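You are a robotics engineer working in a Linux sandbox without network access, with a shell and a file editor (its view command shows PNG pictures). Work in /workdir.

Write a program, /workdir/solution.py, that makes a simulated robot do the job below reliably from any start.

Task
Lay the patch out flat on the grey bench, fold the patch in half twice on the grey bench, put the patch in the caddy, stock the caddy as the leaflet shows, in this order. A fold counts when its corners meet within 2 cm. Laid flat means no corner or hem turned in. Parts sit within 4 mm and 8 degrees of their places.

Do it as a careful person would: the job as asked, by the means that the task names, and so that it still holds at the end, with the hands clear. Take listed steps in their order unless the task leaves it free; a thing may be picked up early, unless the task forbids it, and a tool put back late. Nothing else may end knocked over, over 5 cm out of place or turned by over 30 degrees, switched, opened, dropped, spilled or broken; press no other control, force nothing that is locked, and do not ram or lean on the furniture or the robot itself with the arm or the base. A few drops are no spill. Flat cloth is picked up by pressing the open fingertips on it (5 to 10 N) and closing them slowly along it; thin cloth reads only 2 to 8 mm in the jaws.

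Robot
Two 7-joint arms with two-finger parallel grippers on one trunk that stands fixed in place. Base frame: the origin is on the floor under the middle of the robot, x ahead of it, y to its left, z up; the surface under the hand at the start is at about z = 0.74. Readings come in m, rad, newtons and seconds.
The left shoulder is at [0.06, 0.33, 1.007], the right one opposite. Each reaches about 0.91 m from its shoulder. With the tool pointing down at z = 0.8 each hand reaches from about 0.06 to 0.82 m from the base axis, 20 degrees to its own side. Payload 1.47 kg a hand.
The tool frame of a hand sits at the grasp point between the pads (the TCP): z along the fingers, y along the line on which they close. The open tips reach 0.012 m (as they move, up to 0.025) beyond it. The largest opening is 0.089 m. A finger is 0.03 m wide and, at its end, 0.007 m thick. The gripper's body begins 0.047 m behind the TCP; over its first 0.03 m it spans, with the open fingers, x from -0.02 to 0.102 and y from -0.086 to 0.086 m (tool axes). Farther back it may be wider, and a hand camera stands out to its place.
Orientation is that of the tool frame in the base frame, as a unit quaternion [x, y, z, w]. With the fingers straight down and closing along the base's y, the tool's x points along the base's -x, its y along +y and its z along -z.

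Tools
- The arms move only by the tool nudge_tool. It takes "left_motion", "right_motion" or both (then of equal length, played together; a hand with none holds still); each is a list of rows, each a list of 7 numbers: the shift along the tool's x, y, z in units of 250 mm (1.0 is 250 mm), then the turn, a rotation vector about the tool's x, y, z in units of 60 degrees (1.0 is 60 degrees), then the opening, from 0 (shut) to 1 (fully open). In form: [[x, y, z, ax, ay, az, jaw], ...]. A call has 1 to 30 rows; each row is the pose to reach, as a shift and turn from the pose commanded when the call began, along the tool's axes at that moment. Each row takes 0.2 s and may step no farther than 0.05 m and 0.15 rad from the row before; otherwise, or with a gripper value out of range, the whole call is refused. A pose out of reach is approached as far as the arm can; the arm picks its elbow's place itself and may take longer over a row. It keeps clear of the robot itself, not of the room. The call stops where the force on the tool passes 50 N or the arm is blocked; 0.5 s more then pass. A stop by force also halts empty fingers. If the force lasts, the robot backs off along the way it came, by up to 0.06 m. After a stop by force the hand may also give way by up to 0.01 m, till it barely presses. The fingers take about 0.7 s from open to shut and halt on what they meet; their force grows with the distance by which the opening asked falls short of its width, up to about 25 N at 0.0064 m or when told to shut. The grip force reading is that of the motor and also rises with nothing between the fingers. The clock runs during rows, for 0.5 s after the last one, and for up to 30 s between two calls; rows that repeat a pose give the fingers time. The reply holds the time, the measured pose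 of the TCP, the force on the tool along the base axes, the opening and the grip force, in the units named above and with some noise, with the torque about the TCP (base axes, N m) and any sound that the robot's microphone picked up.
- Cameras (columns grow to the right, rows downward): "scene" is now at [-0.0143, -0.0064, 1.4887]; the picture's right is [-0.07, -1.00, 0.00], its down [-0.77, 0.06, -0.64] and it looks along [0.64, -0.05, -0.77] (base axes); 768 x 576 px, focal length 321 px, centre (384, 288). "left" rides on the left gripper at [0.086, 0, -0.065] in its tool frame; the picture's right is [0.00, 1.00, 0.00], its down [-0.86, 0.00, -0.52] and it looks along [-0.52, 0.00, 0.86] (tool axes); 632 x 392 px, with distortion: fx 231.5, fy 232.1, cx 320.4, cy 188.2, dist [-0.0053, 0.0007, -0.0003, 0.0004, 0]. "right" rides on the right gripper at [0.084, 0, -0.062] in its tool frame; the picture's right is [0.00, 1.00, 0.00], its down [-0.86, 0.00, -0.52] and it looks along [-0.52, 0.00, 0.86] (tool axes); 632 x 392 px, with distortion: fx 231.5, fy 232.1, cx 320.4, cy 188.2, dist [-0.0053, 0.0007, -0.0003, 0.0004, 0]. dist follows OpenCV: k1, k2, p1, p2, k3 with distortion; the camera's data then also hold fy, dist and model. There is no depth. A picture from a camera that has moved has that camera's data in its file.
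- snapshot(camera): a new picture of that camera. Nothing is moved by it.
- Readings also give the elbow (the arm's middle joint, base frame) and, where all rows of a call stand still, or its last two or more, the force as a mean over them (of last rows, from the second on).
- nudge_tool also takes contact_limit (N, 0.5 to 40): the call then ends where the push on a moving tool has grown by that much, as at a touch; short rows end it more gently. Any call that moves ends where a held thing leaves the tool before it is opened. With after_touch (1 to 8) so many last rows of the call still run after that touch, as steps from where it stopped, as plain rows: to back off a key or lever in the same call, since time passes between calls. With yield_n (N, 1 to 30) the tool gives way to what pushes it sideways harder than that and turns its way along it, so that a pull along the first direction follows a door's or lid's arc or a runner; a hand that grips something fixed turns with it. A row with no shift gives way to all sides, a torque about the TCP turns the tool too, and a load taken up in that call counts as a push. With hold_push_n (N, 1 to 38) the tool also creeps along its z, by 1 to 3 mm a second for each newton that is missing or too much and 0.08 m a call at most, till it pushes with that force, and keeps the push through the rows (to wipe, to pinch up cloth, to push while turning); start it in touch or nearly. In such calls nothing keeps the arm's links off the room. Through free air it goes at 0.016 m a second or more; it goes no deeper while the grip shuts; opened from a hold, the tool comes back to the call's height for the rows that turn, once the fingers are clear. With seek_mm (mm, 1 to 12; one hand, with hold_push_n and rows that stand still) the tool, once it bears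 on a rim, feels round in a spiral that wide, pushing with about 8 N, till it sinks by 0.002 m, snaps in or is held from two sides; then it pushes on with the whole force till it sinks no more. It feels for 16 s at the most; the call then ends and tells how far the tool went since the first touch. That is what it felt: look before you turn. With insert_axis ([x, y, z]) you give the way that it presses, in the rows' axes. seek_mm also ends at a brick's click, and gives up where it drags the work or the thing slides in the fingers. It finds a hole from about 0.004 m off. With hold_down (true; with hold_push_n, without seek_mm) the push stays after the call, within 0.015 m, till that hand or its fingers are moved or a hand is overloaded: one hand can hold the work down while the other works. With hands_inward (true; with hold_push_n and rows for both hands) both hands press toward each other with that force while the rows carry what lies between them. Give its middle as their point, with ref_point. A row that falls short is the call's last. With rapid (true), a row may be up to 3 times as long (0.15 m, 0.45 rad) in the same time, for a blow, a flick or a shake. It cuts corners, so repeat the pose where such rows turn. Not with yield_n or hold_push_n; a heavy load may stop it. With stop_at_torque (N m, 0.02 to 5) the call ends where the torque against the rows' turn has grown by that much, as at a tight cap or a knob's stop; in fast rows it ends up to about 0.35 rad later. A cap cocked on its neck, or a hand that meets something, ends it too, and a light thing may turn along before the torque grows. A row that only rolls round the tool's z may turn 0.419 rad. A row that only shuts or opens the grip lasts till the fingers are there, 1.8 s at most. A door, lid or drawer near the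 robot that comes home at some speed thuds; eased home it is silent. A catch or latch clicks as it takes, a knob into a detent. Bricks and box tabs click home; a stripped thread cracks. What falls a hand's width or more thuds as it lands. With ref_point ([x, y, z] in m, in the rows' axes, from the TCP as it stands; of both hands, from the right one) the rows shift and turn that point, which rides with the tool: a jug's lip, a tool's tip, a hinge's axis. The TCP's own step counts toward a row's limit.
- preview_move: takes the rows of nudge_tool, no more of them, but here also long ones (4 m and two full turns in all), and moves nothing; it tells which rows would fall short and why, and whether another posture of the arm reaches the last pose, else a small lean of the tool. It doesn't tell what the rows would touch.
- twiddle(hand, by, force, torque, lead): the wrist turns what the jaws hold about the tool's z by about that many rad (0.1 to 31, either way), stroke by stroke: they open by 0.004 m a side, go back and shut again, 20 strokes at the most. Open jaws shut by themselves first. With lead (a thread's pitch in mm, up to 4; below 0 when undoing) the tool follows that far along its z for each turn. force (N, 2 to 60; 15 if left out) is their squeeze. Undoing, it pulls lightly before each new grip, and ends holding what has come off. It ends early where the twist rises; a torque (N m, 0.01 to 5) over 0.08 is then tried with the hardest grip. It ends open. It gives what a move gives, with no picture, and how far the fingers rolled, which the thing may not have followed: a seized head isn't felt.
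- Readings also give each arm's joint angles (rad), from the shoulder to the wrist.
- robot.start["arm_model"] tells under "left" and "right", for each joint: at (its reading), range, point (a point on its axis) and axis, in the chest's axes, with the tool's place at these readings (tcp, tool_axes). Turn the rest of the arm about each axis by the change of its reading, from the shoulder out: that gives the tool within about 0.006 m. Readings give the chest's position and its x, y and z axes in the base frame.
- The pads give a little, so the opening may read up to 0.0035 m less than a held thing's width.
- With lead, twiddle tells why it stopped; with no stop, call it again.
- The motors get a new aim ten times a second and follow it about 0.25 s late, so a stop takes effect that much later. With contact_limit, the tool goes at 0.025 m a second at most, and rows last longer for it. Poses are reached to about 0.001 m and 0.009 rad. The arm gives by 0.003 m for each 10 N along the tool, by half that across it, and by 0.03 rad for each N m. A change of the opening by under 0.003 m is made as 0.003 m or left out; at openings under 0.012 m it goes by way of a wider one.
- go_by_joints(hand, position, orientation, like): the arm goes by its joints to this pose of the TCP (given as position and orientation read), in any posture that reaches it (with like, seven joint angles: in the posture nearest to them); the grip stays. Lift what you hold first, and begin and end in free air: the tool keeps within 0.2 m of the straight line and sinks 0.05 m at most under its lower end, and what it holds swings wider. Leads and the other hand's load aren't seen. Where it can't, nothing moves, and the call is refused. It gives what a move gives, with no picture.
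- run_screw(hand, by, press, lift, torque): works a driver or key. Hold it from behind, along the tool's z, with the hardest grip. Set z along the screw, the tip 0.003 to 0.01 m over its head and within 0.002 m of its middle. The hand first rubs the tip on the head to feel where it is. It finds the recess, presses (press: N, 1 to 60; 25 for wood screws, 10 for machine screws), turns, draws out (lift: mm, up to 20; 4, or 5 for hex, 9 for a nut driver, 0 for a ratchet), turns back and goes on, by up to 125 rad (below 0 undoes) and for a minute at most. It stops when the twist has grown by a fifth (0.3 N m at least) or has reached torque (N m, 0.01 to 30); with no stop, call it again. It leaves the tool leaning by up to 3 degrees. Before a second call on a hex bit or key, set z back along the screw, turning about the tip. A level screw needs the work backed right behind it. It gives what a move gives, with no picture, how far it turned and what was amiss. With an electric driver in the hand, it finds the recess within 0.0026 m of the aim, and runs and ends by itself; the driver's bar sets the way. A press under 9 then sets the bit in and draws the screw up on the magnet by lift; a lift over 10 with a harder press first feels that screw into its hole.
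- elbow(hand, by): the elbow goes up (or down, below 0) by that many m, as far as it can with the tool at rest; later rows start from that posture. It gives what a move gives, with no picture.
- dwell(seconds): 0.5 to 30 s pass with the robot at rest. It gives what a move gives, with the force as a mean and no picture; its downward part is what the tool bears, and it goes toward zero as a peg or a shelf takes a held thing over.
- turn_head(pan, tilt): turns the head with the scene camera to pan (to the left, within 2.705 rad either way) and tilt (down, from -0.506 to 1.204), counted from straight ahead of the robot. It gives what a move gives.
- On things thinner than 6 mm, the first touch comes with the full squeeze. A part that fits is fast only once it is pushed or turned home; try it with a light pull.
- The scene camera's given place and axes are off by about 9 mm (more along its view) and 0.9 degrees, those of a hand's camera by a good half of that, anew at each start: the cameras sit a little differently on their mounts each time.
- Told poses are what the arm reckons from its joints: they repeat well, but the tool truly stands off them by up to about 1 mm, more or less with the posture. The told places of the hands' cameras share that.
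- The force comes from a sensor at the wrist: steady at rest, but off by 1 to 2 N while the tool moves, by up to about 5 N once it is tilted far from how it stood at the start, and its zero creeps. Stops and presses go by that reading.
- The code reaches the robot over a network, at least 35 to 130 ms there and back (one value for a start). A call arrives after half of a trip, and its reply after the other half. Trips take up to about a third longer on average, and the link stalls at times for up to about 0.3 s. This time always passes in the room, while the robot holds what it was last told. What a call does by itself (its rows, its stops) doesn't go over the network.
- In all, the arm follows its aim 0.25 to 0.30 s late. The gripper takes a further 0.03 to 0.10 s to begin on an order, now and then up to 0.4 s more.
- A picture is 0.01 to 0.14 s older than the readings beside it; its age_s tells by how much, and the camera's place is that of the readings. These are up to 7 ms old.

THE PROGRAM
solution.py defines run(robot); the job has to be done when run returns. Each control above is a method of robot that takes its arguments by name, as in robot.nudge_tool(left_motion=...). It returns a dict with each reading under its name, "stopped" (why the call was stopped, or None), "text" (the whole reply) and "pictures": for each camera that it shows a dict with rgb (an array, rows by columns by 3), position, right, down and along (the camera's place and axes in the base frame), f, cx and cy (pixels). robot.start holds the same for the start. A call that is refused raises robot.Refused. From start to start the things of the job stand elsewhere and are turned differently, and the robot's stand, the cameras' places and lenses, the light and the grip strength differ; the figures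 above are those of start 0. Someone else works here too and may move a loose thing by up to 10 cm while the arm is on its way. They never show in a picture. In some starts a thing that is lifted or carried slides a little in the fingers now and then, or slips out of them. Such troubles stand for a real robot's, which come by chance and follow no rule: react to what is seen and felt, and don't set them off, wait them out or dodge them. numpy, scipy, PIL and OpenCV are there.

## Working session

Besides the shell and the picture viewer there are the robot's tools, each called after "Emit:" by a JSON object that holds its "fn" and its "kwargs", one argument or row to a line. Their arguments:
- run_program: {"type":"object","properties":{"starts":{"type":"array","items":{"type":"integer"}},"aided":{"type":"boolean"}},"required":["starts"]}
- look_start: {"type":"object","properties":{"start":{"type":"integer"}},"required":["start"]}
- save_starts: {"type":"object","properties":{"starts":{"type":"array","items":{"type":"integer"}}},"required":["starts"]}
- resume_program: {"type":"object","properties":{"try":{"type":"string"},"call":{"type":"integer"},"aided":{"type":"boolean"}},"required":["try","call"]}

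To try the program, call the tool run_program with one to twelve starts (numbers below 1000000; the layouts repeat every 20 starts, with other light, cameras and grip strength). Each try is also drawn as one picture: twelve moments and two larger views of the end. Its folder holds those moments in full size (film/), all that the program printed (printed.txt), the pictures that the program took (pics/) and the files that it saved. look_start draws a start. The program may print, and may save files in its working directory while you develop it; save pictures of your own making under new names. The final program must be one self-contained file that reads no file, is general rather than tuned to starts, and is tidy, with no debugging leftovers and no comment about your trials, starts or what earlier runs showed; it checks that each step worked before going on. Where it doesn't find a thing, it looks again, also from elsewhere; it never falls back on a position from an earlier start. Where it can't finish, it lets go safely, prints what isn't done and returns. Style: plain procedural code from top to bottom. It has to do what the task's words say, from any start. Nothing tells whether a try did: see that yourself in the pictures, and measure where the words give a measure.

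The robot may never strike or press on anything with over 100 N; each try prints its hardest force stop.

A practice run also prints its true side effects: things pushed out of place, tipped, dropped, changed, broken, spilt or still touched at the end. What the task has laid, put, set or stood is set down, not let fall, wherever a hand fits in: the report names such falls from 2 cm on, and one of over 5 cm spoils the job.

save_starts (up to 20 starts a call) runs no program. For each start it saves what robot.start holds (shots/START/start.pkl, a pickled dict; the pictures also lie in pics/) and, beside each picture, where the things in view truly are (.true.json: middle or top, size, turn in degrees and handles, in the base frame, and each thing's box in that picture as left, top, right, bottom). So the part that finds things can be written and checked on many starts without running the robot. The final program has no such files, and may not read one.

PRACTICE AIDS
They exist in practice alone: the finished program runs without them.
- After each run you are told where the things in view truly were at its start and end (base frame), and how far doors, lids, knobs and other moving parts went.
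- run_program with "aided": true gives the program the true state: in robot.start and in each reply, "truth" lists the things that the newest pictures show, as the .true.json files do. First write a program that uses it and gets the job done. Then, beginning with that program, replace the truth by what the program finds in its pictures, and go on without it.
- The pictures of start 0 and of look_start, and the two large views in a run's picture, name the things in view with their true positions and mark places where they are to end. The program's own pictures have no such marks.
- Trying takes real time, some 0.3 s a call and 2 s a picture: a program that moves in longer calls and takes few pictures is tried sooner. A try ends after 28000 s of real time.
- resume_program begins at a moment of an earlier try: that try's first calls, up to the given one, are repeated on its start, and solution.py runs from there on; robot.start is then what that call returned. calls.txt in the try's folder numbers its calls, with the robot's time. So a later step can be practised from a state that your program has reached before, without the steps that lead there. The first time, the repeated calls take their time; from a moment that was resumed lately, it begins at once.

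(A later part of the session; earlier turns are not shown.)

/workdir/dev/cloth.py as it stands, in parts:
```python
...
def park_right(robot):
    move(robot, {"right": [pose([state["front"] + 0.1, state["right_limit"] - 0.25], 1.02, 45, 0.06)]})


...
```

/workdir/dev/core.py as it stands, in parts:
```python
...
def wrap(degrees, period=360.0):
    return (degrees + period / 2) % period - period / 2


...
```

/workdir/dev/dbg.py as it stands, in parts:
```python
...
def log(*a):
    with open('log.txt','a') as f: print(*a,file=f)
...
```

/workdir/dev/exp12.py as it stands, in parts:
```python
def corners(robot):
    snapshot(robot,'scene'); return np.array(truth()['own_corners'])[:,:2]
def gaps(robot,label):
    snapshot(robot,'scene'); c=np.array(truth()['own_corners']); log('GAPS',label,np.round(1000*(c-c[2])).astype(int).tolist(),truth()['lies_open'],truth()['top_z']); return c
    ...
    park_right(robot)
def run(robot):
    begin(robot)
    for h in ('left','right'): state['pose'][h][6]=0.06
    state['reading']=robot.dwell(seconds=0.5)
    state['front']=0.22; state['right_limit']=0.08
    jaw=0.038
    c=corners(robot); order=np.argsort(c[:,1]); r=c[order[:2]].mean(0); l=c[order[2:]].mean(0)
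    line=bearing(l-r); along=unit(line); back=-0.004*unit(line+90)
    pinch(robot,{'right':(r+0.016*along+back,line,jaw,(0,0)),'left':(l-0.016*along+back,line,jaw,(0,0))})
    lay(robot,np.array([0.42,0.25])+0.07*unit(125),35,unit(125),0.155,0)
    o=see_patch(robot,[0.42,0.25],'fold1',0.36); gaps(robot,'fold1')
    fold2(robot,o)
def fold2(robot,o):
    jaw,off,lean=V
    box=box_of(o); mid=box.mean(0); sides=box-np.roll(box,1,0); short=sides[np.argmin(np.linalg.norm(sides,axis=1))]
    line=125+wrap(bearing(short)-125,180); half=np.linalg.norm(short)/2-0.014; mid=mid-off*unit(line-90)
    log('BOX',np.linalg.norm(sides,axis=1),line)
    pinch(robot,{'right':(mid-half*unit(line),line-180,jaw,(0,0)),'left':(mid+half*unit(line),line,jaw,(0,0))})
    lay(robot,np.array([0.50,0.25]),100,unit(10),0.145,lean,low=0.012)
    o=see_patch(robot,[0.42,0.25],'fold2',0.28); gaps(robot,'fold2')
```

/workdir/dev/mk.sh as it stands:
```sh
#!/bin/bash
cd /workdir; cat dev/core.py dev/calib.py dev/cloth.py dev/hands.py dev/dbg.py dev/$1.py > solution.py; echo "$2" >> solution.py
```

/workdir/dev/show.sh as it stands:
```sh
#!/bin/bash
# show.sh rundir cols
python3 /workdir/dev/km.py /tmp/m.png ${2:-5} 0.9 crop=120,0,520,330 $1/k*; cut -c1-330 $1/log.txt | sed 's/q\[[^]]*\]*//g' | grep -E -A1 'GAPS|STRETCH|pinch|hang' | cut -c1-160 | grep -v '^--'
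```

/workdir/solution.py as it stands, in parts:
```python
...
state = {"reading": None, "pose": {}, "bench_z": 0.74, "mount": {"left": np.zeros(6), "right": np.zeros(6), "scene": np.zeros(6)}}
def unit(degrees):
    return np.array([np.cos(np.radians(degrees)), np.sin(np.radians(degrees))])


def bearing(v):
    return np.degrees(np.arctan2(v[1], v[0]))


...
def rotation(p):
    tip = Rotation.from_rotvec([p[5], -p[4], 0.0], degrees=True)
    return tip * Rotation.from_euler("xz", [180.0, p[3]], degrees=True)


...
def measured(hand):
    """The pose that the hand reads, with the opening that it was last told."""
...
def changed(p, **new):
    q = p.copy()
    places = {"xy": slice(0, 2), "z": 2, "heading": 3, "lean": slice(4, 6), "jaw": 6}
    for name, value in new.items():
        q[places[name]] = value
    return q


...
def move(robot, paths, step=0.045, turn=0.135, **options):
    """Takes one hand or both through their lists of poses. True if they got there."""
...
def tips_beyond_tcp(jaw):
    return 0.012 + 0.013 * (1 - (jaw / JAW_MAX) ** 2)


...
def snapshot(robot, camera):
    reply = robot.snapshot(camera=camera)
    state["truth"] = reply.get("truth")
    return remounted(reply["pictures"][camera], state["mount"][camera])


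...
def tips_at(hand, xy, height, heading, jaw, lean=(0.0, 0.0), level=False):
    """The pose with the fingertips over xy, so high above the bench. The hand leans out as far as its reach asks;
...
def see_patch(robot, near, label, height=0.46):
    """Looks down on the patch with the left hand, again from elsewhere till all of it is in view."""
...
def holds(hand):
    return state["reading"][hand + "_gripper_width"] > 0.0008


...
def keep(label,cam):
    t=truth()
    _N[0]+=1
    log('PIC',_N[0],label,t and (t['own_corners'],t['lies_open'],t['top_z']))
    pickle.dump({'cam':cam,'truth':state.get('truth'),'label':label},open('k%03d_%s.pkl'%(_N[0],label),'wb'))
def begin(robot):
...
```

View /workdir/start0/pics/000_scene.png

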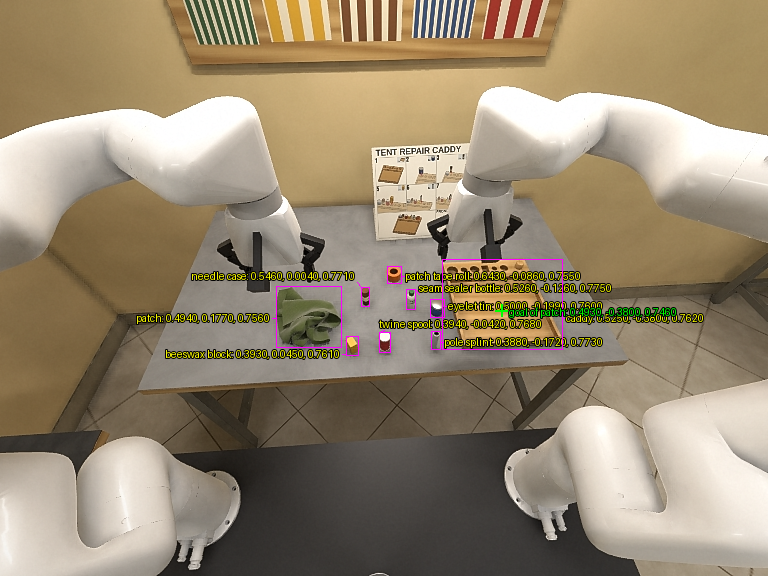

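```bash
cd /workdir; ls runs; ls runs/019_start7 | head -50; sed -n 95,110p runs/019_start7/calls.txt | cut -c1-200; cat shots/0/pics/*scene*.true.json | head -c 5000
```

```text
002_start1
003_start1
004_start1
004_start2
004_start3
004_start4
005_start0
005_start1
005_start11
005_start2
005_start5
005_start6
005_start7
005_start8
006_start5
007_start20
007_start23
007_start46
007_start51
007_start77
007_start93
008_start0
008_start1
008_start2
008_start3
008_start4
008_start5
008_start6
008_start7
009_start7
010_start7
011_start7
012_start7
013_start7
014_start7
015_start7
016_start7
017_start7
018_start7
019_start7
020_start7
calls.txt
film
film.png
k001_pinch.pkl
k002_pinch.pkl
k003_hang.pkl
k004_fold1.pkl
k005_fold1.pkl
k006_fold1.pkl
k007_pinch.pkl
k008_pinch.pkl
k009_hang.pkl
k010_fold2.pkl
k011_fold2.pkl
k012_fold2.pkl
log.txt
pics
printed.txt
solution.py
95 175.2 s nudge_tool
96 176.8 s nudge_tool
97 180.3 s nudge_tool
98 183.0 s nudge_tool
99 183.1 s snapshot
100 184.7 s nudge_tool
101 184.8 s snapshot
102 186.5 s nudge_tool
103 186.5 s snapshot
104 186.7 s snapshot
105 192.0 s nudge_tool
106 193.4 s nudge_tool
107 194.7 s nudge_tool
108 195.9 s nudge_tool
109 199.0 s nudge_tool
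110 202.0 s nudge_tool
{"time_s": 0.0, "things": [{"name": "patch", "centre": [0.494, 0.177, 0.756], "corners": [[0.416, 0.12, 0.757], [0.481, 0.076, 0.754], [0.613, 0.271, 0.742], [0.512, 0.264, 0.742]], "top_z": 0.792, "own_corners": [[0.485, 0.185, 0.741], [0.413, 0.145, 0.766], [0.468, 0.237, 0.756], [0.613, 0.271, 0.742]], "lies_open": 0.25, "box": [276, 286, 341, 347]}, {"name": "grey bench", "top": [0.675, -0.05, 0.74], "size": [1.24, 0.71], "yaw": -90.0}, {"name": "caddy", "top": [0.493, -0.38, 0.746], "size": [0.25, 0.22], "yaw": -90.0}, {"name": "eyelet tin", "centre": [0.5, -0.199, 0.76], "size": [0.033, 0.033, 0.041], "yaw": 160.0, "tilt": 0, "foot_top_z": [0.74, 0.781], "box": [430, 299, 444, 317]}, {"name": "needle case", "centre": [0.546, 0.004, 0.771], "size": [0.022, 0.022, 0.062], "yaw": 176.0, "tilt": 0, "foot_top_z": [0.74, 0.802], "box": [361, 287, 369, 306]}, {"name": "twine spool", "centre": [0.394, -0.042, 0.768], "size": [0.027, 0.027, 0.056], "yaw": -51.0, "tilt": 0, "foot_top_z": [0.74, 0.796], "box": [379, 332, 390, 352]}, {"name": "beeswax block", "centre": [0.393, 0.045, 0.761], "size": [0.02, 0.028, 0.042], "yaw": 118.0, "tilt": 0, "foot_top_z": [0.74, 0.782], "box": [346, 336, 358, 355]}, {"name": "pole splint", "centre": [0.388, -0.172, 0.773], "size": [0.016, 0.016, 0.066], "yaw": -68.0, "tilt": 0, "foot_top_z": [0.74, 0.806], "box": [431, 331, 440, 349]}, {"name": "seam sealer bottle", "centre": [0.526, -0.126, 0.775], "size": [0.024, 0.024, 0.07], "yaw": -56.0, "tilt": 0, "foot_top_z": [0.74, 0.81], "box": [406, 289, 415, 309]}, {"name": "patch tape roll", "centre": [0.643, -0.086, 0.755], "size": [0.044, 0.044, 0.03], "yaw": -87.0, "tilt": 0, "foot_top_z": [0.74, 0.77], "box": [387, 266, 401, 283]}, {"name": "caddy", "centre": [0.525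, -0.38, 0.762], "size": [0.266, 0.3, 0.044], "yaw": -90.0, "tilt": 0, "foot_top_z": [0.74, 0.784], "box": [442, 259, 562, 349]}]}
```

```bash
cd /workdir; cat > dev/hands.py <<'EOF'


def width(hand):
    return state["reading"][hand + "_gripper_width"]


def slide_fingers(robot, hand, start, end, shift=(0.0, 0.0), force=7):
    """Moves the fingers slowly from one opening to another while they press on the cloth."""
    p, count = measured(hand), max(2, int(abs(end - start) / 0.006))
    rows = [changed(p, jaw=start + (end - start) * k / count, xy=p[:2] + np.multiply(shift, k / count),
                    heading=p[3] + 0.3 * (k % 2)) for k in range(1, count + 1)]
    move(robot, {hand: rows + rows[-1:] * 3}, hold_push_n=force)


def pinch(robot, grasps, force=7, clamp=False):
    """Pinches the cloth. For each hand: the place, the heading, the opening, and the shift while it shuts."""
    for heights, step in (((0.16, 0.08), 0.045), ((0.025, 0.007), 0.025)):
        move(robot, {hand: [tips_at(hand, xy, height, heading, jaw, level=True) for height in heights]
                     for hand, (xy, heading, jaw, _) in grasps.items()}, step=step)
    for hand in grasps:
        move(robot, {hand: [measured(hand)] * 3}, hold_push_n=force - 1)
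    for hand, (_, _, jaw, shift) in grasps.items():
        slide_fingers(robot, hand, jaw, 0, shift, force)
        for attempt in range(4 if clamp else 0):
            if width(hand) <= 0.0052:
                break
            p = measured(hand)
            if attempt % 2:
                slide_fingers(robot, hand, width(hand), 0.02)
                slide_fingers(robot, hand, 0.02, 0)
            else:
                move(robot, {hand: [changed(p, heading=p[3] + 7), changed(p, heading=p[3] - 7), p]}, hold_push_n=7)
    for hand in grasps: keep('pinch', snapshot(robot, hand))
    move(robot, {hand: [changed(measured(hand), z=measured(hand)[2] + 0.03)] for hand in grasps})
    return all(holds(hand) for hand in grasps)


def tips_of(hand):
    p = measured(hand)
    return p[:3] + tips_beyond_tcp(p[6]) * rotation(p).apply([0, 0, 1.0])


def let_go(robot, hands, jaw=0.045):
    move(robot, {hand: [changed(measured(hand), jaw=jaw)] for hand in hands})
    move(robot, {hand: [changed(measured(hand), z=state["bench_z"] + 0.2)] for hand in hands})


def carry(robot, stations, lean=(0.0, 0.0), step=0.045, **options):
    """Takes both hands along, as they stand to each other. A station: the middle between them, the height,
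    the bearing from the right hand to the left and the span."""
    line = bearing(tips_of("left") - tips_of("right"))
    paths = {}
    for hand, side in (("left", 0.5), ("right", -0.5)):
        heading = measured(hand)[3] - line
        paths[hand] = [tips_at(hand, np.add(xy, side * span * unit(turn)), height, heading + turn, 0, lean, level=height < 0.03)
                       for xy, height, turn, span in stations]
    return move(robot, paths, step=step, **options)


def span_now():
    return np.linalg.norm((tips_of("left") - tips_of("right"))[:2])


def middle_now():
    return (tips_of("left") + tips_of("right"))[:2] / 2
EOF
python3 - <<'EOF'
s=open('/workdir/dev/exp12.py').read()
a=s.index('def run(robot)'); b=s.index('def fold2')
s=s[:a]+'''def run(robot):
    begin(robot)
    for h in ('left','right'): state['pose'][h][6]=0.06
    state['reading']=robot.dwell(seconds=0.5)
    state['front']=0.22; state['right_limit']=0.08
    o=see_patch(robot,[0.42,0.25],'fold1',0.36); gaps(robot,'fold1')
    fold2(robot,o)
'''+s[b:].replace('-0.014;','-0.008;').replace("line,jaw,(0,0))})","line,jaw,(0,0))},force=9,clamp=True)")
open('/workdir/dev/exp14.py','w').write(s)
EOF
dev/mk.sh exp14 "V=(0.055,0.006,0)"; tail -12 solution.py
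```

```text
    state['front']=0.22; state['right_limit']=0.08
    o=see_patch(robot,[0.42,0.25],'fold1',0.36); gaps(robot,'fold1')
    fold2(robot,o)
def fold2(robot,o):
    jaw,off,lean=V
    box=box_of(o); mid=box.mean(0); sides=box-np.roll(box,1,0); short=sides[np.argmin(np.linalg.norm(sides,axis=1))]
    line=125+wrap(bearing(short)-125,180); half=np.linalg.norm(short)/2-0.008; mid=mid-off*unit(line-90)
    log('BOX',np.linalg.norm(sides,axis=1),line)
    pinch(robot,{'right':(mid-half*unit(line),line-180,jaw,(0,0)),'left':(mid+half*unit(line),line,jaw,(0,0))},force=9,clamp=True)
    lay(robot,np.array([0.50,0.25]),100,unit(10),0.145,lean,low=0.012)
    o=see_patch(robot,[0.42,0.25],'fold2',0.28); gaps(robot,'fold2')
V=(0.055,0.006,0)
```

Emit:
{"fn": "resume_program", "kwargs": {
  "try": "runs/019_start7",
  "call": 102,
  "aided": true
}}

```text
start 7: the program ran to its end; ended at 245 s after 38 calls; force stops 0; side effects: none; picture: runs/021_start7/film.png
truly, at the start (base frame, m): patch middle [0.401, 0.213, 0.762], its own corners [[0.393, 0.223, 0.741], [0.321, 0.15, 0.772], [0.363, 0.206, 0.804], [0.527, 0.302, 0.742]], 23% lying open; grey bench top [0.575, -0.05, 0.74], turned -90.0 degrees; caddy top [0.393, -0.38, 0.746], turned -90.0 degrees; eyelet tin middle [0.521, -0.182, 0.76], turned 57.0 degrees; needle case middle [0.413, -0.069, 0.771], turned -149.0 degrees; twine spool middle [0.338, -0.131, 0.768], turned 158.0 degrees; beeswax block middle [0.289, 0.02, 0.761], turned 22.0 degrees; pole splint middle [0.343, -0.209, 0.773], turned -75.0 degrees; seam sealer bottle middle [0.46, -0.141, 0.775], turned 117.0 degrees; patch tape roll middle [0.49, -0.049, 0.755], turned -45.0 degrees; caddy middle [0.425,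 -0.38, 0.762], turned -90.0 degrees; leaflet middle [0.778, -0.34, 0.873], turned -86.0 degrees
truly, at the end (base frame, m): patch middle [0.426, 0.258, 0.745], its own corners [[0.38, 0.151, 0.741], [0.313, 0.238, 0.741], [0.293, 0.257, 0.746], [0.387, 0.147, 0.741]], 33% lying open; grey bench top [0.575, -0.05, 0.74], turned -90.0 degrees; caddy top [0.393, -0.38, 0.746], turned -90.0 degrees; eyelet tin middle [0.521, -0.182, 0.76], turned 57.0 degrees; needle case middle [0.413, -0.069, 0.771], turned -149.0 degrees; twine spool middle [0.338, -0.131, 0.768], turned 158.0 degrees; beeswax block middle [0.289, 0.02, 0.761], turned 22.0 degrees; pole splint middle [0.343, -0.209, 0.773], turned -75.0 degrees; seam sealer bottle middle [0.46, -0.141, 0.775], turned 117.0 degrees; patch tape roll middle [0.49, -0.049, 0.755], turned -45.0 degrees; caddy middle [0.425, -0.38, 0.762], turned -90.0 degrees
```

```bash
cd /workdir; dev/show.sh runs/021_start7 4; grep -E ' w0' runs/021_start7/log.txt | sed 's/q\[[^]]*\]*//g' | cut -c1-220
```

```text
GAPS fold1 [[-250, -196, 0], [-257, -186, 0], [0, 0, 0], [-1, -5, 1]] 0.51 0.76
BOX [0.32424186 0.16983985 0.32424187 0.16983984] 126.59108300716056
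PIC 4 pinch ([[0.365, 0.108, 0.741], [0.358, 0.114, 0.741], [0.581, 0.281, 0.742], [0.574, 0.268, 0.743]], 0.44, 0.759)
PIC 5 pinch ([[0.365, 0.108, 0.741], [0.358, 0.114, 0.741], [0.581, 0.281, 0.742], [0.574, 0.268, 0.743]], 0.44, 0.759)
 222.5 (  129)  r [0.4606, 0.1899, 0.7916] [-52.0, -0.0, 0.0] F[-0.9, 1.5, -0.1] w0.0096 g23.1  l [0.3687, 0.3141, 0.7934] [127.0, 0.0, 0.0] F[1.2, -0.8, -0.1] 
 226.3 (  150) stopped in row 2 (right hand): the force on the tool changed by as much as was asked; the commanded pose now lies on the row's line, as far along
STRETCH 0.15441375537591595 0.15630825510914179
GAPS hang [[-12, -100, 73], [-27, -8, 16], [0, 0, 0], [-7, -100, 64]] 0.1 0.965
PIC 6 hang ([[0.264, 0.133, 0.814], [0.254, 0.225, 0.757], [0.275, 0.233, 0.741], [0.267, 0.134, 0.805]], 0.09, 0.965)
 230.0 (  170)  l [0.4868, 0.324, 0.7765] [101.0, 0.0, -0.0] F[0.0, 0.2, 0.4] w0.0032 g27.8  r [0.513, 0.1741, 0.7768] [-79.0, -0.0, -0.0] F[0.2, 0.2, 0.3] w0.0
GAPS laid [[87, -105, -4], [20, -19, -4], [0, 0, 0], [94, -110, -4]] 0.31 0.773
 231.5 (  177)  l [0.487, 0.324, 0.7767] [101.0, 0.0, -0.0] F[0.3, 0.1, 0.1] w0.0301 g0.1  r [0.5128, 0.1739, 0.776] [-79.0, -0.0, -0.0] F[0.2, 0.0, 0.0] w0.029
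GAPS fold2 [[87, -106, -5], [20, -19, -5], [0, 0, 0], [94, -110, -5]] 0.33 0.769
 189.2 (    3)  l [0.3248, 0.2499, 1.007] [-0.0, 22.0, 0.0] F[0.1, -0.1, -0.1] w0.0888 g0.1 
 190.9 (    5)  l [0.2977, 0.255, 1.0566] [-0.0, 22.0, 0.0] F[0.4, -0.3, 0.4] w0.0888 g0.1 
 192.6 (    8)  l [0.2995, 0.2556, 1.1075] [0.0, 22.0, -0.0] F[0.5, 0.0, 0.1] w0.0888 g0.1 
 198.1 (   15)  r [0.4627, 0.1928, 0.8431] [-53.0, 0.0, 0.0] F[0.2, 0.2, 0.7] w0.0544 g0.1  l [0.3705, 0.3155, 0.84] [126.0, 0.0, 0.0] F[0.1, -0.2, -0.1] w0.0568 g0.0 
 200.1 (   19)  r [0.461, 0.1904, 0.7654] [-53.0, 0.0, 0.0] F[0.2, 0.0, 0.2] w0.0544 g0.0  l [0.3689, 0.3143, 0.767] [127.0, 0.0, 0.0] F[0.1, 0.1, 0.2] w0.0541 g0.2 
 201.3 (   24)  r [0.462, 0.1918, 0.7643] [-53.0, 0.0, 0.0] F[-0.7, -1.6, 8.3] w0.0547 g0.9 
 202.6 (   29)  l [0.3695, 0.3141, 0.7637] [127.0, 0.0, 0.0] F[-2.0, 1.0, 11.7] w0.0547 g2.3 
 205.6 (   42)  r [0.4617, 0.1929, 0.7673] [-53.0, 0.0, 0.0] F[-1.6, 0.0, 9.8] w0.0091 g28.2 
 207.1 (   51)  r [0.4618, 0.1928, 0.7674] [-53.0, 0.0, 0.0] F[-0.7, 0.1, 7.3] w0.0091 g27.6 
 208.7 (   59)  r [0.4623, 0.1922, 0.7674] [-53.0, 0.0, 1.0] F[-0.2, 0.3, 7.1] w0.0195 g0.0 
 210.6 (   68)  r [0.4619, 0.1921, 0.7673] [-53.0, 0.0, 1.0] F[-0.4, 0.4, 7.0] w0.0099 g23.4 
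 212.0 (   75)  r [0.4613, 0.1924, 0.7675] [-53.0, 0.0, 0.0] F[-0.3, 0.7, 6.1] w0.0096 g23.7 
 213.7 (   83)  r [0.4616, 0.1925, 0.7676] [-53.0, 0.0, 0.0] F[0.5, 0.2, 7.1] w0.02 g0.0 
 215.5 (   89)  r [0.4614, 0.1927, 0.7674] [-52.0, 0.0, 1.0] F[-0.9, -0.4, 8.0] w0.0099 g24.0 
 218.6 (  103)  l [0.3705, 0.3141, 0.7664] [127.0, 0.0, 0.0] F[-0.1, 0.3, 8.9] w0.0056 g4.7 
 220.0 (  114)  l [0.3708, 0.3143, 0.7664] [127.0, 0.0, 0.0] F[-0.6, -1.4, 9.0] w0.0048 g2.3 
 222.5 (  129)  r [0.4606, 0.1899, 0.7916] [-52.0, -0.0, 0.0] F[-0.9, 1.5, -0.1] w0.0096 g23.1  l [0.3687, 0.3141, 0.7934] [127.0, 0.0, 0.0] F[1.2, -0.8, -0.1] w0.0032 g27.9 
 225.2 (  146)  l [0.2463, 0.2835, 0.9698] [101.0, -0.0, 0.0] F[0.4, -1.2, 0.0] w0.0032 g27.7  r [0.2722, 0.132, 0.9696] [-79.0, 0.0, 0.0] F[0.0, 1.4, 0.0] w0.0096 g23.1 
 226.3 (  150) stopped in row 2 (right hand): the force on the tool changed by as much as was asked; the commanded pose now lies on the row's line, as far along as the tool got l [0.2459, 0.2849, 0.9701] [101.0, -0.0, 0.
 230.0 (  170)  l [0.4868, 0.324, 0.7765] [101.0, 0.0, -0.0] F[0.0, 0.2, 0.4] w0.0032 g27.8  r [0.513, 0.1741, 0.7768] [-79.0, -0.0, -0.0] F[0.2, 0.2, 0.3] w0.0096 g23.0 
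 231.5 (  177)  l [0.487, 0.324, 0.7767] [101.0, 0.0, -0.0] F[0.3, 0.1, 0.1] w0.0301 g0.1  r [0.5128, 0.1739, 0.776] [-79.0, -0.0, -0.0] F[0.2, 0.0, 0.0] w0.0296 g0.1 
 234.0 (  181)  l [0.4869, 0.3232, 0.9392] [101.0, -0.0, 0.0] F[0.4, 0.2, 0.0] w0.0301 g0.1  r [0.5122, 0.1743, 0.9393] [-79.0, -0.0, -0.0] F[0.1, 0.2, 0.2] w0.0296 g0.2 
 238.1 (  184)  r [0.3206, -0.1709, 1.0193] [45.0, 0.0, 0.0] F[0.3, 0.0, -0.1] w0.0595 g0.1 
 242.6 (  188)  l [0.3255, 0.2504, 0.9273] [0.0, 22.0, 0.0] F[0.2, 0.0, -0.1] w0.0888 g0.0 
 244.4 (  190)  l [0.3006, 0.253, 0.9771] [-0.0, 22.0, -0.0] F[0.1, 0.1, 0.2] w0.0888 g0.1 
```

View /tmp/m.png

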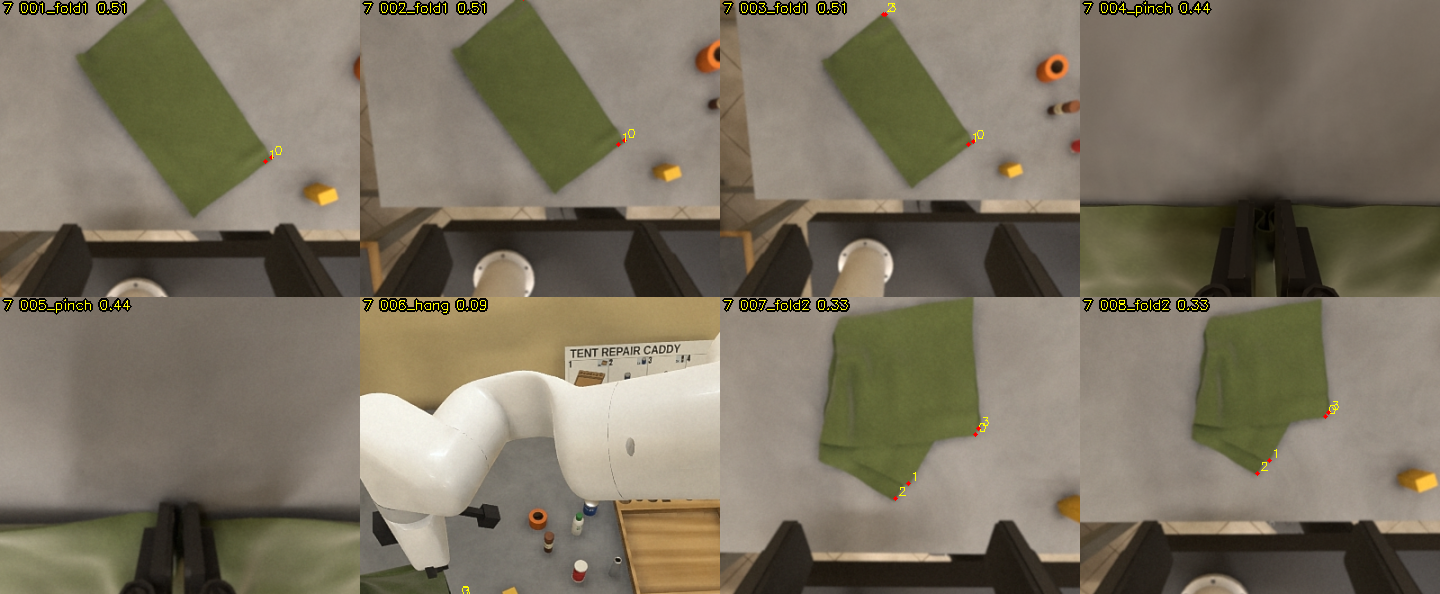

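```bash
cd /workdir; python3 - <<'EOF'
import numpy as np
rng=np.random.default_rng(1)
L=[l.strip() for l in open('runs/020_start7/log.txt') if l.startswith('RES')]
R=[(rng.uniform(-0.03,0.03),l) for l in L]
for o,l in sorted(R): print('%.4f'%o,l[:170])
EOF
for r in 011 012 013 014 015 016 017 018 019; do echo $r; grep -E 'GAPS' runs/${r}_start7/log.txt | grep -v -E 'hang|laid' | cut -c1-150; done
```

```text
-0.0283 RES 0.05 0.007 True 7 [0.0061, 0.0061, 0.004] gather top/bottom 52.0 44.0 len 0.294 0.312
-0.0220 RES 0.06 0.007 False 12 [0.0061, 0.0029] gather top/bottom 61.0 60.0 len 0.248 0.277
-0.0214 RES 0.07 0.014 False 7 [0.0091, 0.0091, 0.0091, 0.0091] gather top/bottom 63.0 61.0 len 0.292 0.308
-0.0118 RES 0.07 0.014 False 12 [0.0083, 0.0083, 0.0056, 0.0051] gather top/bottom 80.0 76.0 len 0.275 0.3
-0.0113 RES 0.06 0.007 False 7 [0.0056, 0.0056, 0.0048] gather top/bottom 51.0 52.0 len 0.281 0.303
-0.0102 RES 0.05 0.014 False 12 [0.0096, 0.0096, 0.0099, 0.0096] gather top/bottom 33.0 34.0 len 0.281 0.309
-0.0058 RES 0.07 0.007 False 12 [0.0061, 0.0029] gather top/bottom 77.0 73.0 len 0.245 0.274
-0.0054 RES 0.06 0.014 True 7 [0.0048] gather top/bottom 70.0 67.0 len 0.291 0.309
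-0.0046 RES 0.07 0.007 False 7 [0.0067, 0.0045] gather top/bottom 64.0 62.0 len 0.289 0.309
-0.0028 RES 0.05 0.007 False 12 [0.0061, 0.0032] gather top/bottom 51.0 46.0 len 0.265 0.291
0.0007 RES 0.05 0.014 False 7 [0.0099, 0.0099, 0.0104, 0.0099] gather top/bottom 50.0 38.0 len 0.314 0.317
0.0023 RES 0.07 0.007 True 7 [0.0048] gather top/bottom 71.0 64.0 len 0.286 0.307
0.0030 RES 0.07 0.014 True 7 [0.0112, 0.0112, 0.0104, 0.0104] gather top/bottom 64.0 62.0 len 0.294 0.313
0.0152 RES 0.06 0.007 True 7 [0.0109, 0.0035] gather top/bottom 57.0 56.0 len 0.291 0.314
0.0173 RES 0.06 0.014 False 12 [0.0056, 0.0048] gather top/bottom 59.0 56.0 len 0.284 0.309
0.0197 RES 0.05 0.014 True 7 [0.0083, 0.0083, 0.0072, 0.0035] gather top/bottom 48.0 46.0 len 0.294 0.312
0.0269 RES 0.05 0.007 False 7 [0.0035] gather top/bottom 56.0 48.0 len 0.299 0.315
0.0270 RES 0.06 0.014 False 7 [0.0061, 0.0035] gather top/bottom 64.0 57.0 len 0.3 0.314
011
GAPS fold1 [(1, 0, [9.0, -2.0]), (3, 2, [-11.0, 3.0])]
GAPS fold2 [(1, 0, [-2.0, 2.0]), (2, 0, [-9.0, -28.0]), (2, 1, [-7.0, -30.0]), (3, 0, [-17.0, -23.0]), (3, 1, [-15.0, -25.0]), (3, 2, [-8.0, 5.0])]
GAPS again [(1, 0, [-15.0, 23.0]), (2, 0, [-12.0, -52.0]), (2, 1, [3.0, -75.0]), (3, 0, [-19.0, -47.0]), (3, 1, [-4.0, -70.0]), (3, 2, [-7.0, 5.0])]
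012
GAPS start [[0.0, 0.0], [2.0, -2.0], [9.0, 28.0], [17.0, 23.0]] 0.26 0.776
GAPS along [[0.0, 0.0], [25.0, -19.0], [-80.0, 14.0], [-66.0, -12.0]] 0.22 0.783
GAPS along [[0.0, 0.0], [48.0, -12.0], [-51.0, -33.0], [-38.0, -33.0]] 0.19 0.792
GAPS centre90 [[0.0, 0.0], [32.0, -24.0], [-47.0, -35.0], [-32.0, -34.0]] 0.17 0.791
GAPS centre0 [[0.0, 0.0], [28.0, -9.0], [-52.0, -38.0], [-37.0, -38.0]] 0.17 0.791
013
GAPS start [[0.0, 0.0], [-9.0, 2.0], [-10.0, 319.0], [1.0, 316.0]] 0.5 0.756
GAPS fold2 [[0.0, 0.0], [-16.0, -24.0], [-12.0, -30.0], [-1.0, -33.0]] 0.26 0.793
GAPS diag [[0.0, 0.0], [-12.0, -24.0], [-11.0, -23.0], [-3.0, -26.0]] 0.27 0.783
GAPS e1 [[0.0, 0.0], [8.0, -122.0], [-11.0, -14.0], [-7.0, -23.0]] 0.29 0.78
GAPS cross [[0.0, 0.0], [67.0, -109.0], [0.0, 21.0], [14.0, 12.0]] 0.25 0.775
014
GAPS fold2 [[-1, 5, -11], [13, -27, -11], [0, 0, 0], [18, 3, 2]] 0.26 0.769
015
GAPS fold2 [[3, 22, -6], [32, -24, -6], [0, 0, 0], [14, 4, 3]] 0.26 0.766
016
GAPS fold2 [[-25, -22, -5], [-6, -16, -5], [0, 0, 0], [7, -2, -3]] 0.26 0.763
017
GAPS touched [[7, 27, -3], [23, -3, -3], [0, 0, 0], [14, 4, 2]] 0.16 0.865
GAPS fold2 [[12, 28, -8], [20, 0, -8], [0, 0, 0], [14, 3, 0]] 0.26 0.769
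018
GAPS touched [[112, -72, 3], [27, 7, 0], [0, 0, 0], [70, 126, 0]] 0.19 0.864
GAPS fold2 [[116, -68, -1], [13, 13, -2], [0, 0, 0], [123, 118, -2]] 0.26 0.791
019
GAPS fold1 [[-250, -196, 0], [-257, -186, 0], [0, 0, 0], [-1, -5, 1]] 0.51 0.76
GAPS fold2 [[87, -109, 0], [22, -30, 0], [0, 0, 0], [95, -105, 0]] 0.32 0.771
```

```bash
cd /workdir; ls runs/009_start7 runs/010_start7 | tr '\n' ' '; python3 dev/km.py /tmp/m.png 4 1.0 crop=120,0,520,330 $(ls runs/009_start7/k*{along,perp,diag}.pkl runs/010_start7/k*{along,perp,diag}.pkl 2>/dev/null| sort); grep TRIAL runs/009_start7/log.txt runs/010_start7/log.txt
```

```text
runs/009_start7: calls.txt film film.png k001_p24along.pkl k002_up.pkl k003_rel.pkl k004_p24perp.pkl k005_up.pkl k006_rel.pkl k007_p32along.pkl k008_up.pkl k009_rel.pkl k010_p32perp.pkl k011_up.pkl k012_rel.pkl k013_p32diag.pkl k014_up.pkl k015_rel.pkl k016_p40along.pkl k017_up.pkl k018_rel.pkl k019_p40perp.pkl k020_up.pkl k021_rel.pkl k022_p40diag.pkl k023_up.pkl k024_rel.pkl log.txt pics printed.txt solution.py  runs/010_start7: calls.txt film film.png k001_pinch.pkl k002_pinch.pkl k003_hang.pkl k004_along.pkl k005_pinch.pkl k006_pinch.pkl k007_hang.pkl k008_along.pkl k009_along.pkl k010_pinch.pkl k011_pinch.pkl k012_hang.pkl k013_perp.pkl k014_pinch.pkl k015_pinch.pkl k016_hang.pkl k017_perp.pkl k018_perp.pkl k019_pinch.pkl k020_pinch.pkl k021_pinch.pkl k022_pinch.pkl k023_hang.pkl k024_diag.pkl k025_pinch.pkl k026_pinch.pkl k027_hang.pkl k028_along.pkl k029_along.pkl k030_pinch.pkl k031_pinch.pkl log.txt pics printed.txt solution.py runs/009_start7/log.txt:TRIAL 0.024 along [0.579 0.383]
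runs/009_start7/log.txt:TRIAL 0.024 perp [0.58  0.391]
runs/009_start7/log.txt:TRIAL 0.032 along [0.587 0.391]
runs/009_start7/log.txt:TRIAL 0.032 perp [0.599 0.409]
runs/009_start7/log.txt:TRIAL 0.032 diag [0.615 0.428]
runs/009_start7/log.txt:TRIAL 0.04 along [0.632 0.44 ]
runs/009_start7/log.txt:TRIAL 0.04 perp [0.65  0.459]
runs/009_start7/log.txt:TRIAL 0.04 diag [0.666 0.473]
runs/010_start7/log.txt:TRIAL along 1 1
runs/010_start7/log.txt:TRIAL along 0 -1
runs/010_start7/log.txt:TRIAL perp 1 1
runs/010_start7/log.txt:TRIAL perp 0 -1
runs/010_start7/log.txt:TRIAL diag 1 1
runs/010_start7/log.txt:TRIAL diag 0 -1
runs/010_start7/log.txt:TRIAL along 1 -1
runs/010_start7/log.txt:TRIAL diag 1 -1
```

View /tmp/m.png

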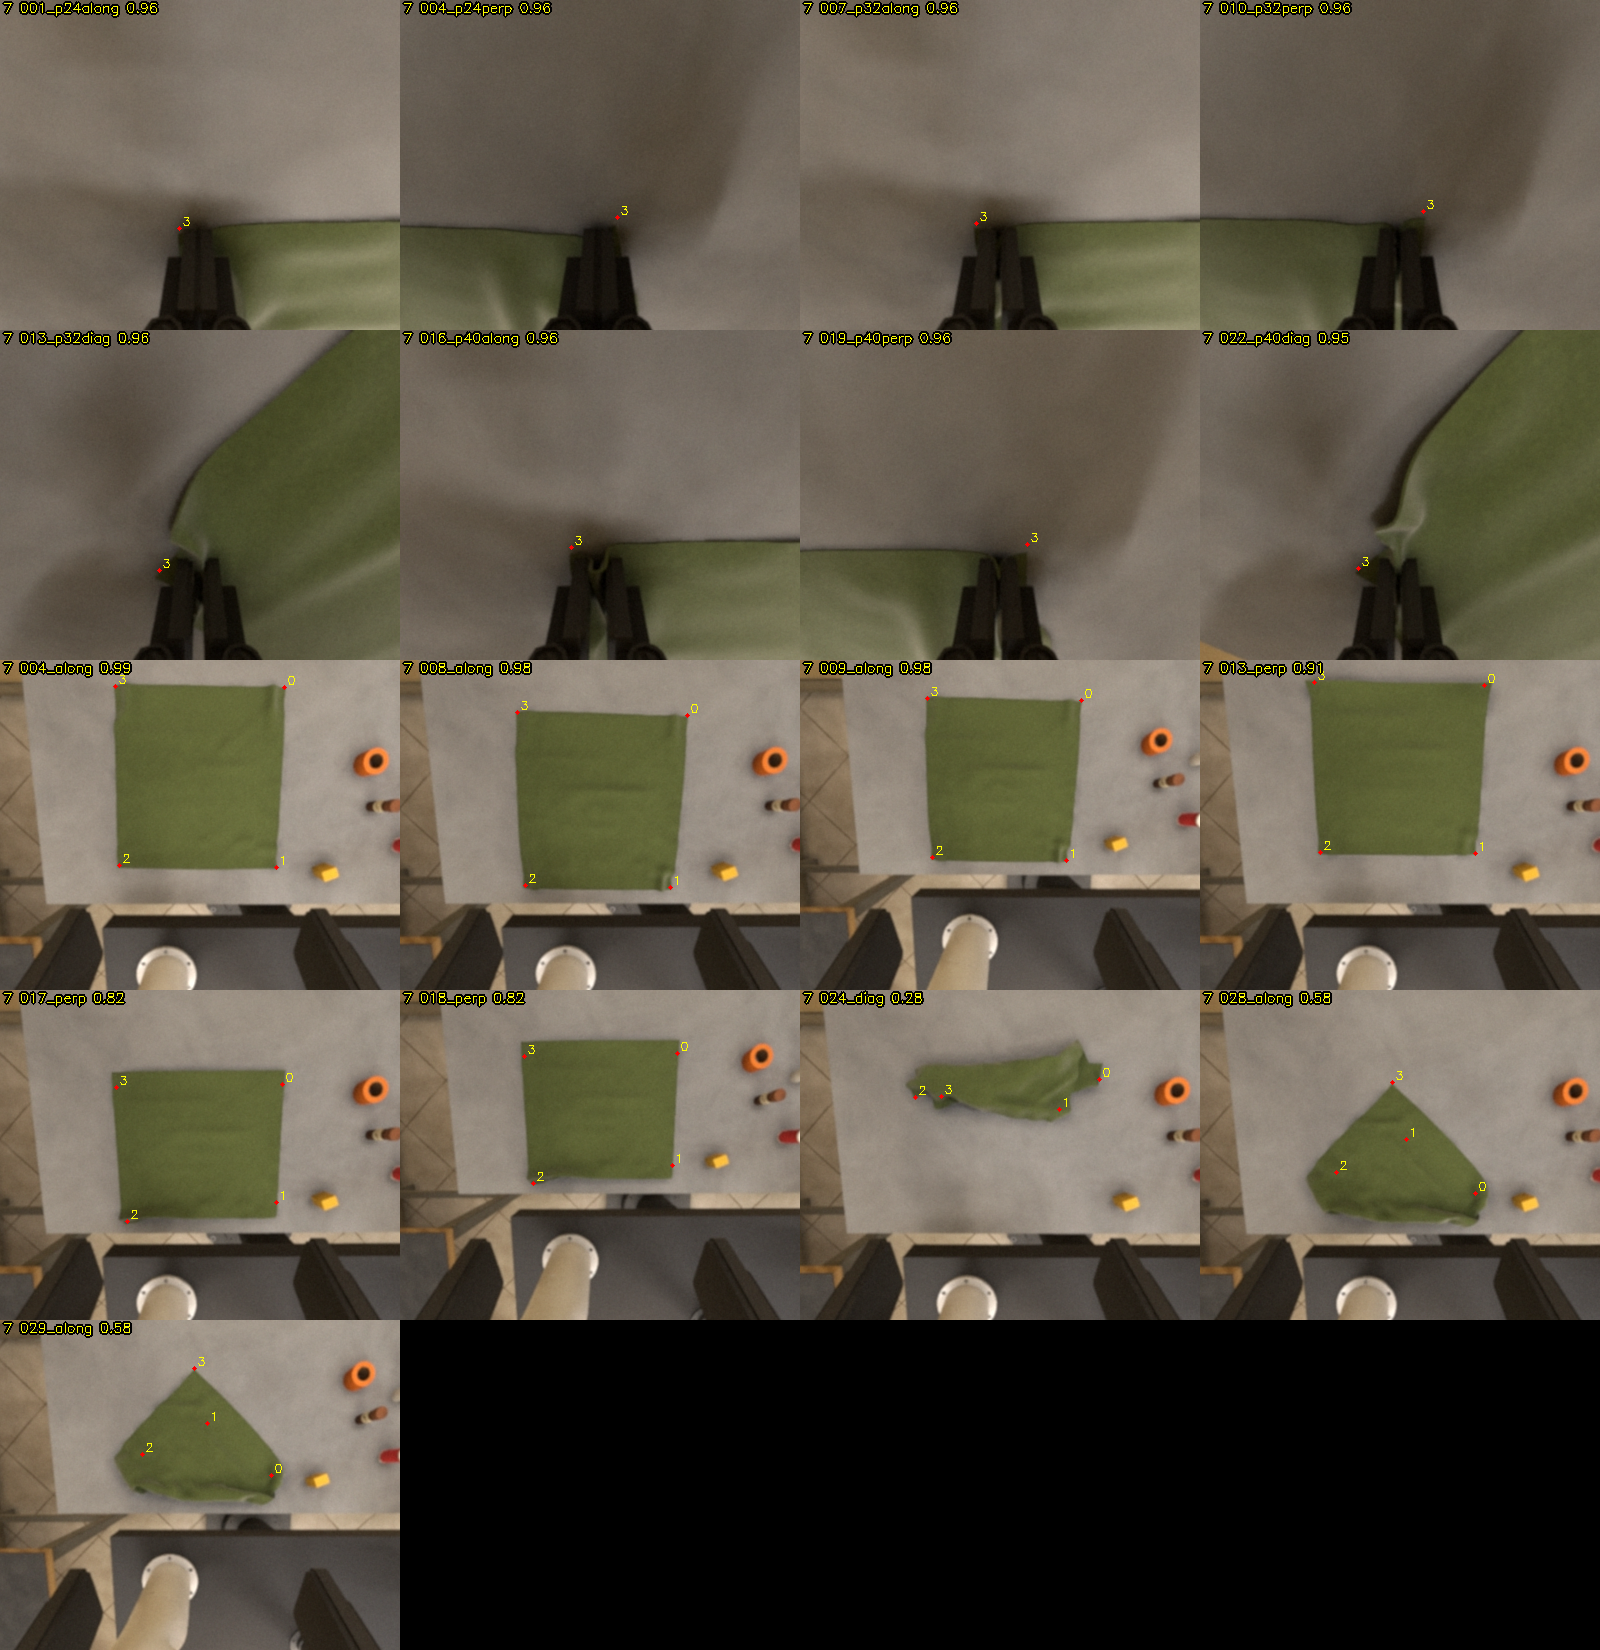

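```bash
cd /workdir; grep mount runs/008_start7/log.txt; python3 - <<'EOF'
s=open('/workdir/dev/exp14.py').read()
a=s.index('def run(robot)')
open('/workdir/dev/exp15.py','w').write(s[:a]+'''def run(robot):
    begin(robot)
    for h in ('left','right'): state['pose'][h][6]=0.06
    state['reading']=robot.dwell(seconds=0.5)
    state['front']=0.22; state['right_limit']=0.08
    c=corners(robot); near=c[:2].mean(0); far=c[2:].mean(0); u=unit(bearing(near-far)); line=bearing(u)+270; line=125+wrap(line-125); v=unit(line)
    jaw,edge=V
    W=0.163; half=W/2-0.006; mid=far+v*W/2+u*(edge+jaw/2)
    pinch(robot,{'right':(mid-half*v,line-180,jaw,u*jaw/2),'left':(mid+half*v,line,jaw,u*jaw/2)},force=8)
    span=span_now(); m=middle_now(); end=near+v*W/2-u*(edge+jaw); D=np.linalg.norm(end-m)
    carry(robot,[(m+(end-m)*a,h,line,span) for a,h in ((0.15,0.055),(0.5,0.075),(0.85,0.05),(1.0,0.012))],step=0.02)
    gaps(robot,'laid')
    for h in ('left','right'): keep('laid',snapshot(robot,h))
    move(robot,{h:[changed(measured(h),jaw=0.02)] for h in ('left','right')})
    for h in ('left','right'): keep('open',snapshot(robot,h))
    move(robot,{h:[changed(measured(h),xy=measured(h)[:2]+u*0.04,z=measured(h)[2]+0.008),changed(measured(h),xy=measured(h)[:2]+u*0.07,z=measured(h)[2]+0.02)] for h in ('left','right')},step=0.015)
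    for h in ('left','right'): keep('swept',snapshot(robot,h))
    move(robot,{h:[changed(measured(h),z=0.94)] for h in ('left','right')})
    park_right(robot)
    o=see_patch(robot,[0.36,0.2],'fold2',0.28); gaps(robot,'fold2')
''')
EOF
dev/mk.sh exp15 "V=(0.05,0.005)"
```

```text
mount [ 0.7 -1.2  8.2  3.6  3.4  2.7] 381 [0.17 0.31 0.39 0.72 0.38 0.68]
```

Emit:
{"fn": "resume_program", "kwargs": {
  "try": "runs/019_start7",
  "call": 102,
  "aided": true
}}

```text
start 7: the program ran to its end; ended at 227 s after 32 calls; force stops 0; side effects: none; picture: runs/022_start7/film.png
truly, at the start (base frame, m): patch middle [0.401, 0.213, 0.762], its own corners [[0.393, 0.223, 0.741], [0.321, 0.15, 0.772], [0.363, 0.206, 0.804], [0.527, 0.302, 0.742]], 23% lying open; grey bench top [0.575, -0.05, 0.74], turned -90.0 degrees; caddy top [0.393, -0.38, 0.746], turned -90.0 degrees; eyelet tin middle [0.521, -0.182, 0.76], turned 57.0 degrees; needle case middle [0.413, -0.069, 0.771], turned -149.0 degrees; twine spool middle [0.338, -0.131, 0.768], turned 158.0 degrees; beeswax block middle [0.289, 0.02, 0.761], turned 22.0 degrees; pole splint middle [0.343, -0.209, 0.773], turned -75.0 degrees; seam sealer bottle middle [0.46, -0.141, 0.775], turned 117.0 degrees; patch tape roll middle [0.49, -0.049, 0.755], turned -45.0 degrees; caddy middle [0.425, -0.38, 0.762], turned -90.0 degrees; leaflet middle [0.778, -0.34, 0.873], turned -86.0 degrees
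truly, at the end (base frame, m): patch middle [0.42, 0.254, 0.743], its own corners [[0.343, 0.092, 0.741], [0.336, 0.102, 0.741], [0.593, 0.288, 0.741], [0.592, 0.283, 0.742]], 51% lying open; grey bench top [0.575, -0.05, 0.74], turned -90.0 degrees; caddy top [0.393, -0.38, 0.746], turned -90.0 degrees; eyelet tin middle [0.521, -0.182, 0.76], turned 57.0 degrees; needle case middle [0.413, -0.069, 0.771], turned -149.0 degrees; twine spool middle [0.338, -0.131, 0.768], turned 158.0 degrees; beeswax block middle [0.289, 0.02, 0.761], turned 22.0 degrees; pole splint middle [0.343, -0.209, 0.773], turned -75.0 degrees; seam sealer bottle middle [0.46, -0.141, 0.775], turned 117.0 degrees; patch tape roll middle [0.49, -0.049, 0.755], turned -45.0 degrees; caddy middle [0.425, -0.38, 0.762], turned -90.0 degrees
```

```bash
cd /workdir; dev/show.sh runs/022_start7 4; grep -E ' w0' runs/022_start7/log.txt | sed 's/q\[[^]]*\]*//g' | cut -c1-220 | sed -n 4,10p
```

```text
PIC 1 pinch ([[0.343, 0.092, 0.741], [0.336, 0.102, 0.741], [0.593, 0.288, 0.741], [0.592, 0.283, 0.742]], 0.51, 0.76)
PIC 2 pinch ([[0.343, 0.092, 0.741], [0.336, 0.102, 0.741], [0.593, 0.288, 0.741], [0.592, 0.283, 0.742]], 0.51, 0.76)
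 203.9 (   32)  r [0.5202, 0.2194, 0.9404] [-45.0, -32.0, 44.0] F[-0.1, 0.6, -0.8] w0.0 g22.4  l [0.4469, 0.3717, 0.9096] [122.0, 1.0, -0.0] F[0.1, 0.3, -0.2] w
GAPS laid [[-250, -196, 0], [-257, -186, 0], [0, 0, 0], [-1, -5, 1]] 0.51 0.76
PIC 3 laid ([[0.343, 0.092, 0.741], [0.336, 0.102, 0.741], [0.593, 0.288, 0.741], [0.592, 0.283, 0.742]], 0.51, 0.76)
GAPS fold2 [[-250, -196, 0], [-257, -186, 0], [0, 0, 0], [-1, -5, 1]] 0.51 0.759
 197.1 (   19)  l [0.4667, 0.3875, 0.8996] [121.0, 1.0, -0.0] F[0.2, 0.1, 0.0] w0.0504 g0.1 
 200.0 (   22)  r [0.5197, 0.219, 0.9108] [-45.0, -32.0, 44.0] F[-0.1, 0.8, -0.7] w0.0 g22.6 
 202.8 (   27)  l [0.4474, 0.3721, 0.8793] [122.0, 1.0, -0.0] F[0.5, 0.0, 0.3] w0.0 g22.7 
 203.9 (   32)  r [0.5202, 0.2194, 0.9404] [-45.0, -32.0, 44.0] F[-0.1, 0.6, -0.8] w0.0 g22.4  l [0.4469, 0.3717, 0.9096] [122.0, 1.0, -0.0] F[0.1, 0.3, -0.2] w0.0 g23.0 
 208.5 (   41)  l [0.2907, 0.2559, 0.7767] [134.0, 0.0, 0.0] F[0.1, 0.0, 0.2] w0.0 g23.2  r [0.3785, 0.1359, 0.7773] [-32.0, -0.0, 0.0] F[0.1, 0.1, 0.2] w0.0 g22.9 
 209.9 (   49)  l [0.2907, 0.2561, 0.7768] [134.0, 0.0, 0.0] F[0.0, 0.3, 0.0] w0.02 g0.2  r [0.3785, 0.136, 0.7775] [-32.0, -0.0, 0.0] F[0.0, 0.0, 0.3] w0.02 g0.1 
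 212.0 (   57)  l [0.234, 0.2148, 0.7965] [134.0, 0.0, 0.0] F[0.3, 0.0, -0.1] w0.02 g0.2  r [0.3229, 0.0937, 0.797] [-32.0, -0.0, 0.0] F[-0.1, 0.3, 0.2] w0.02 g0.1 
```

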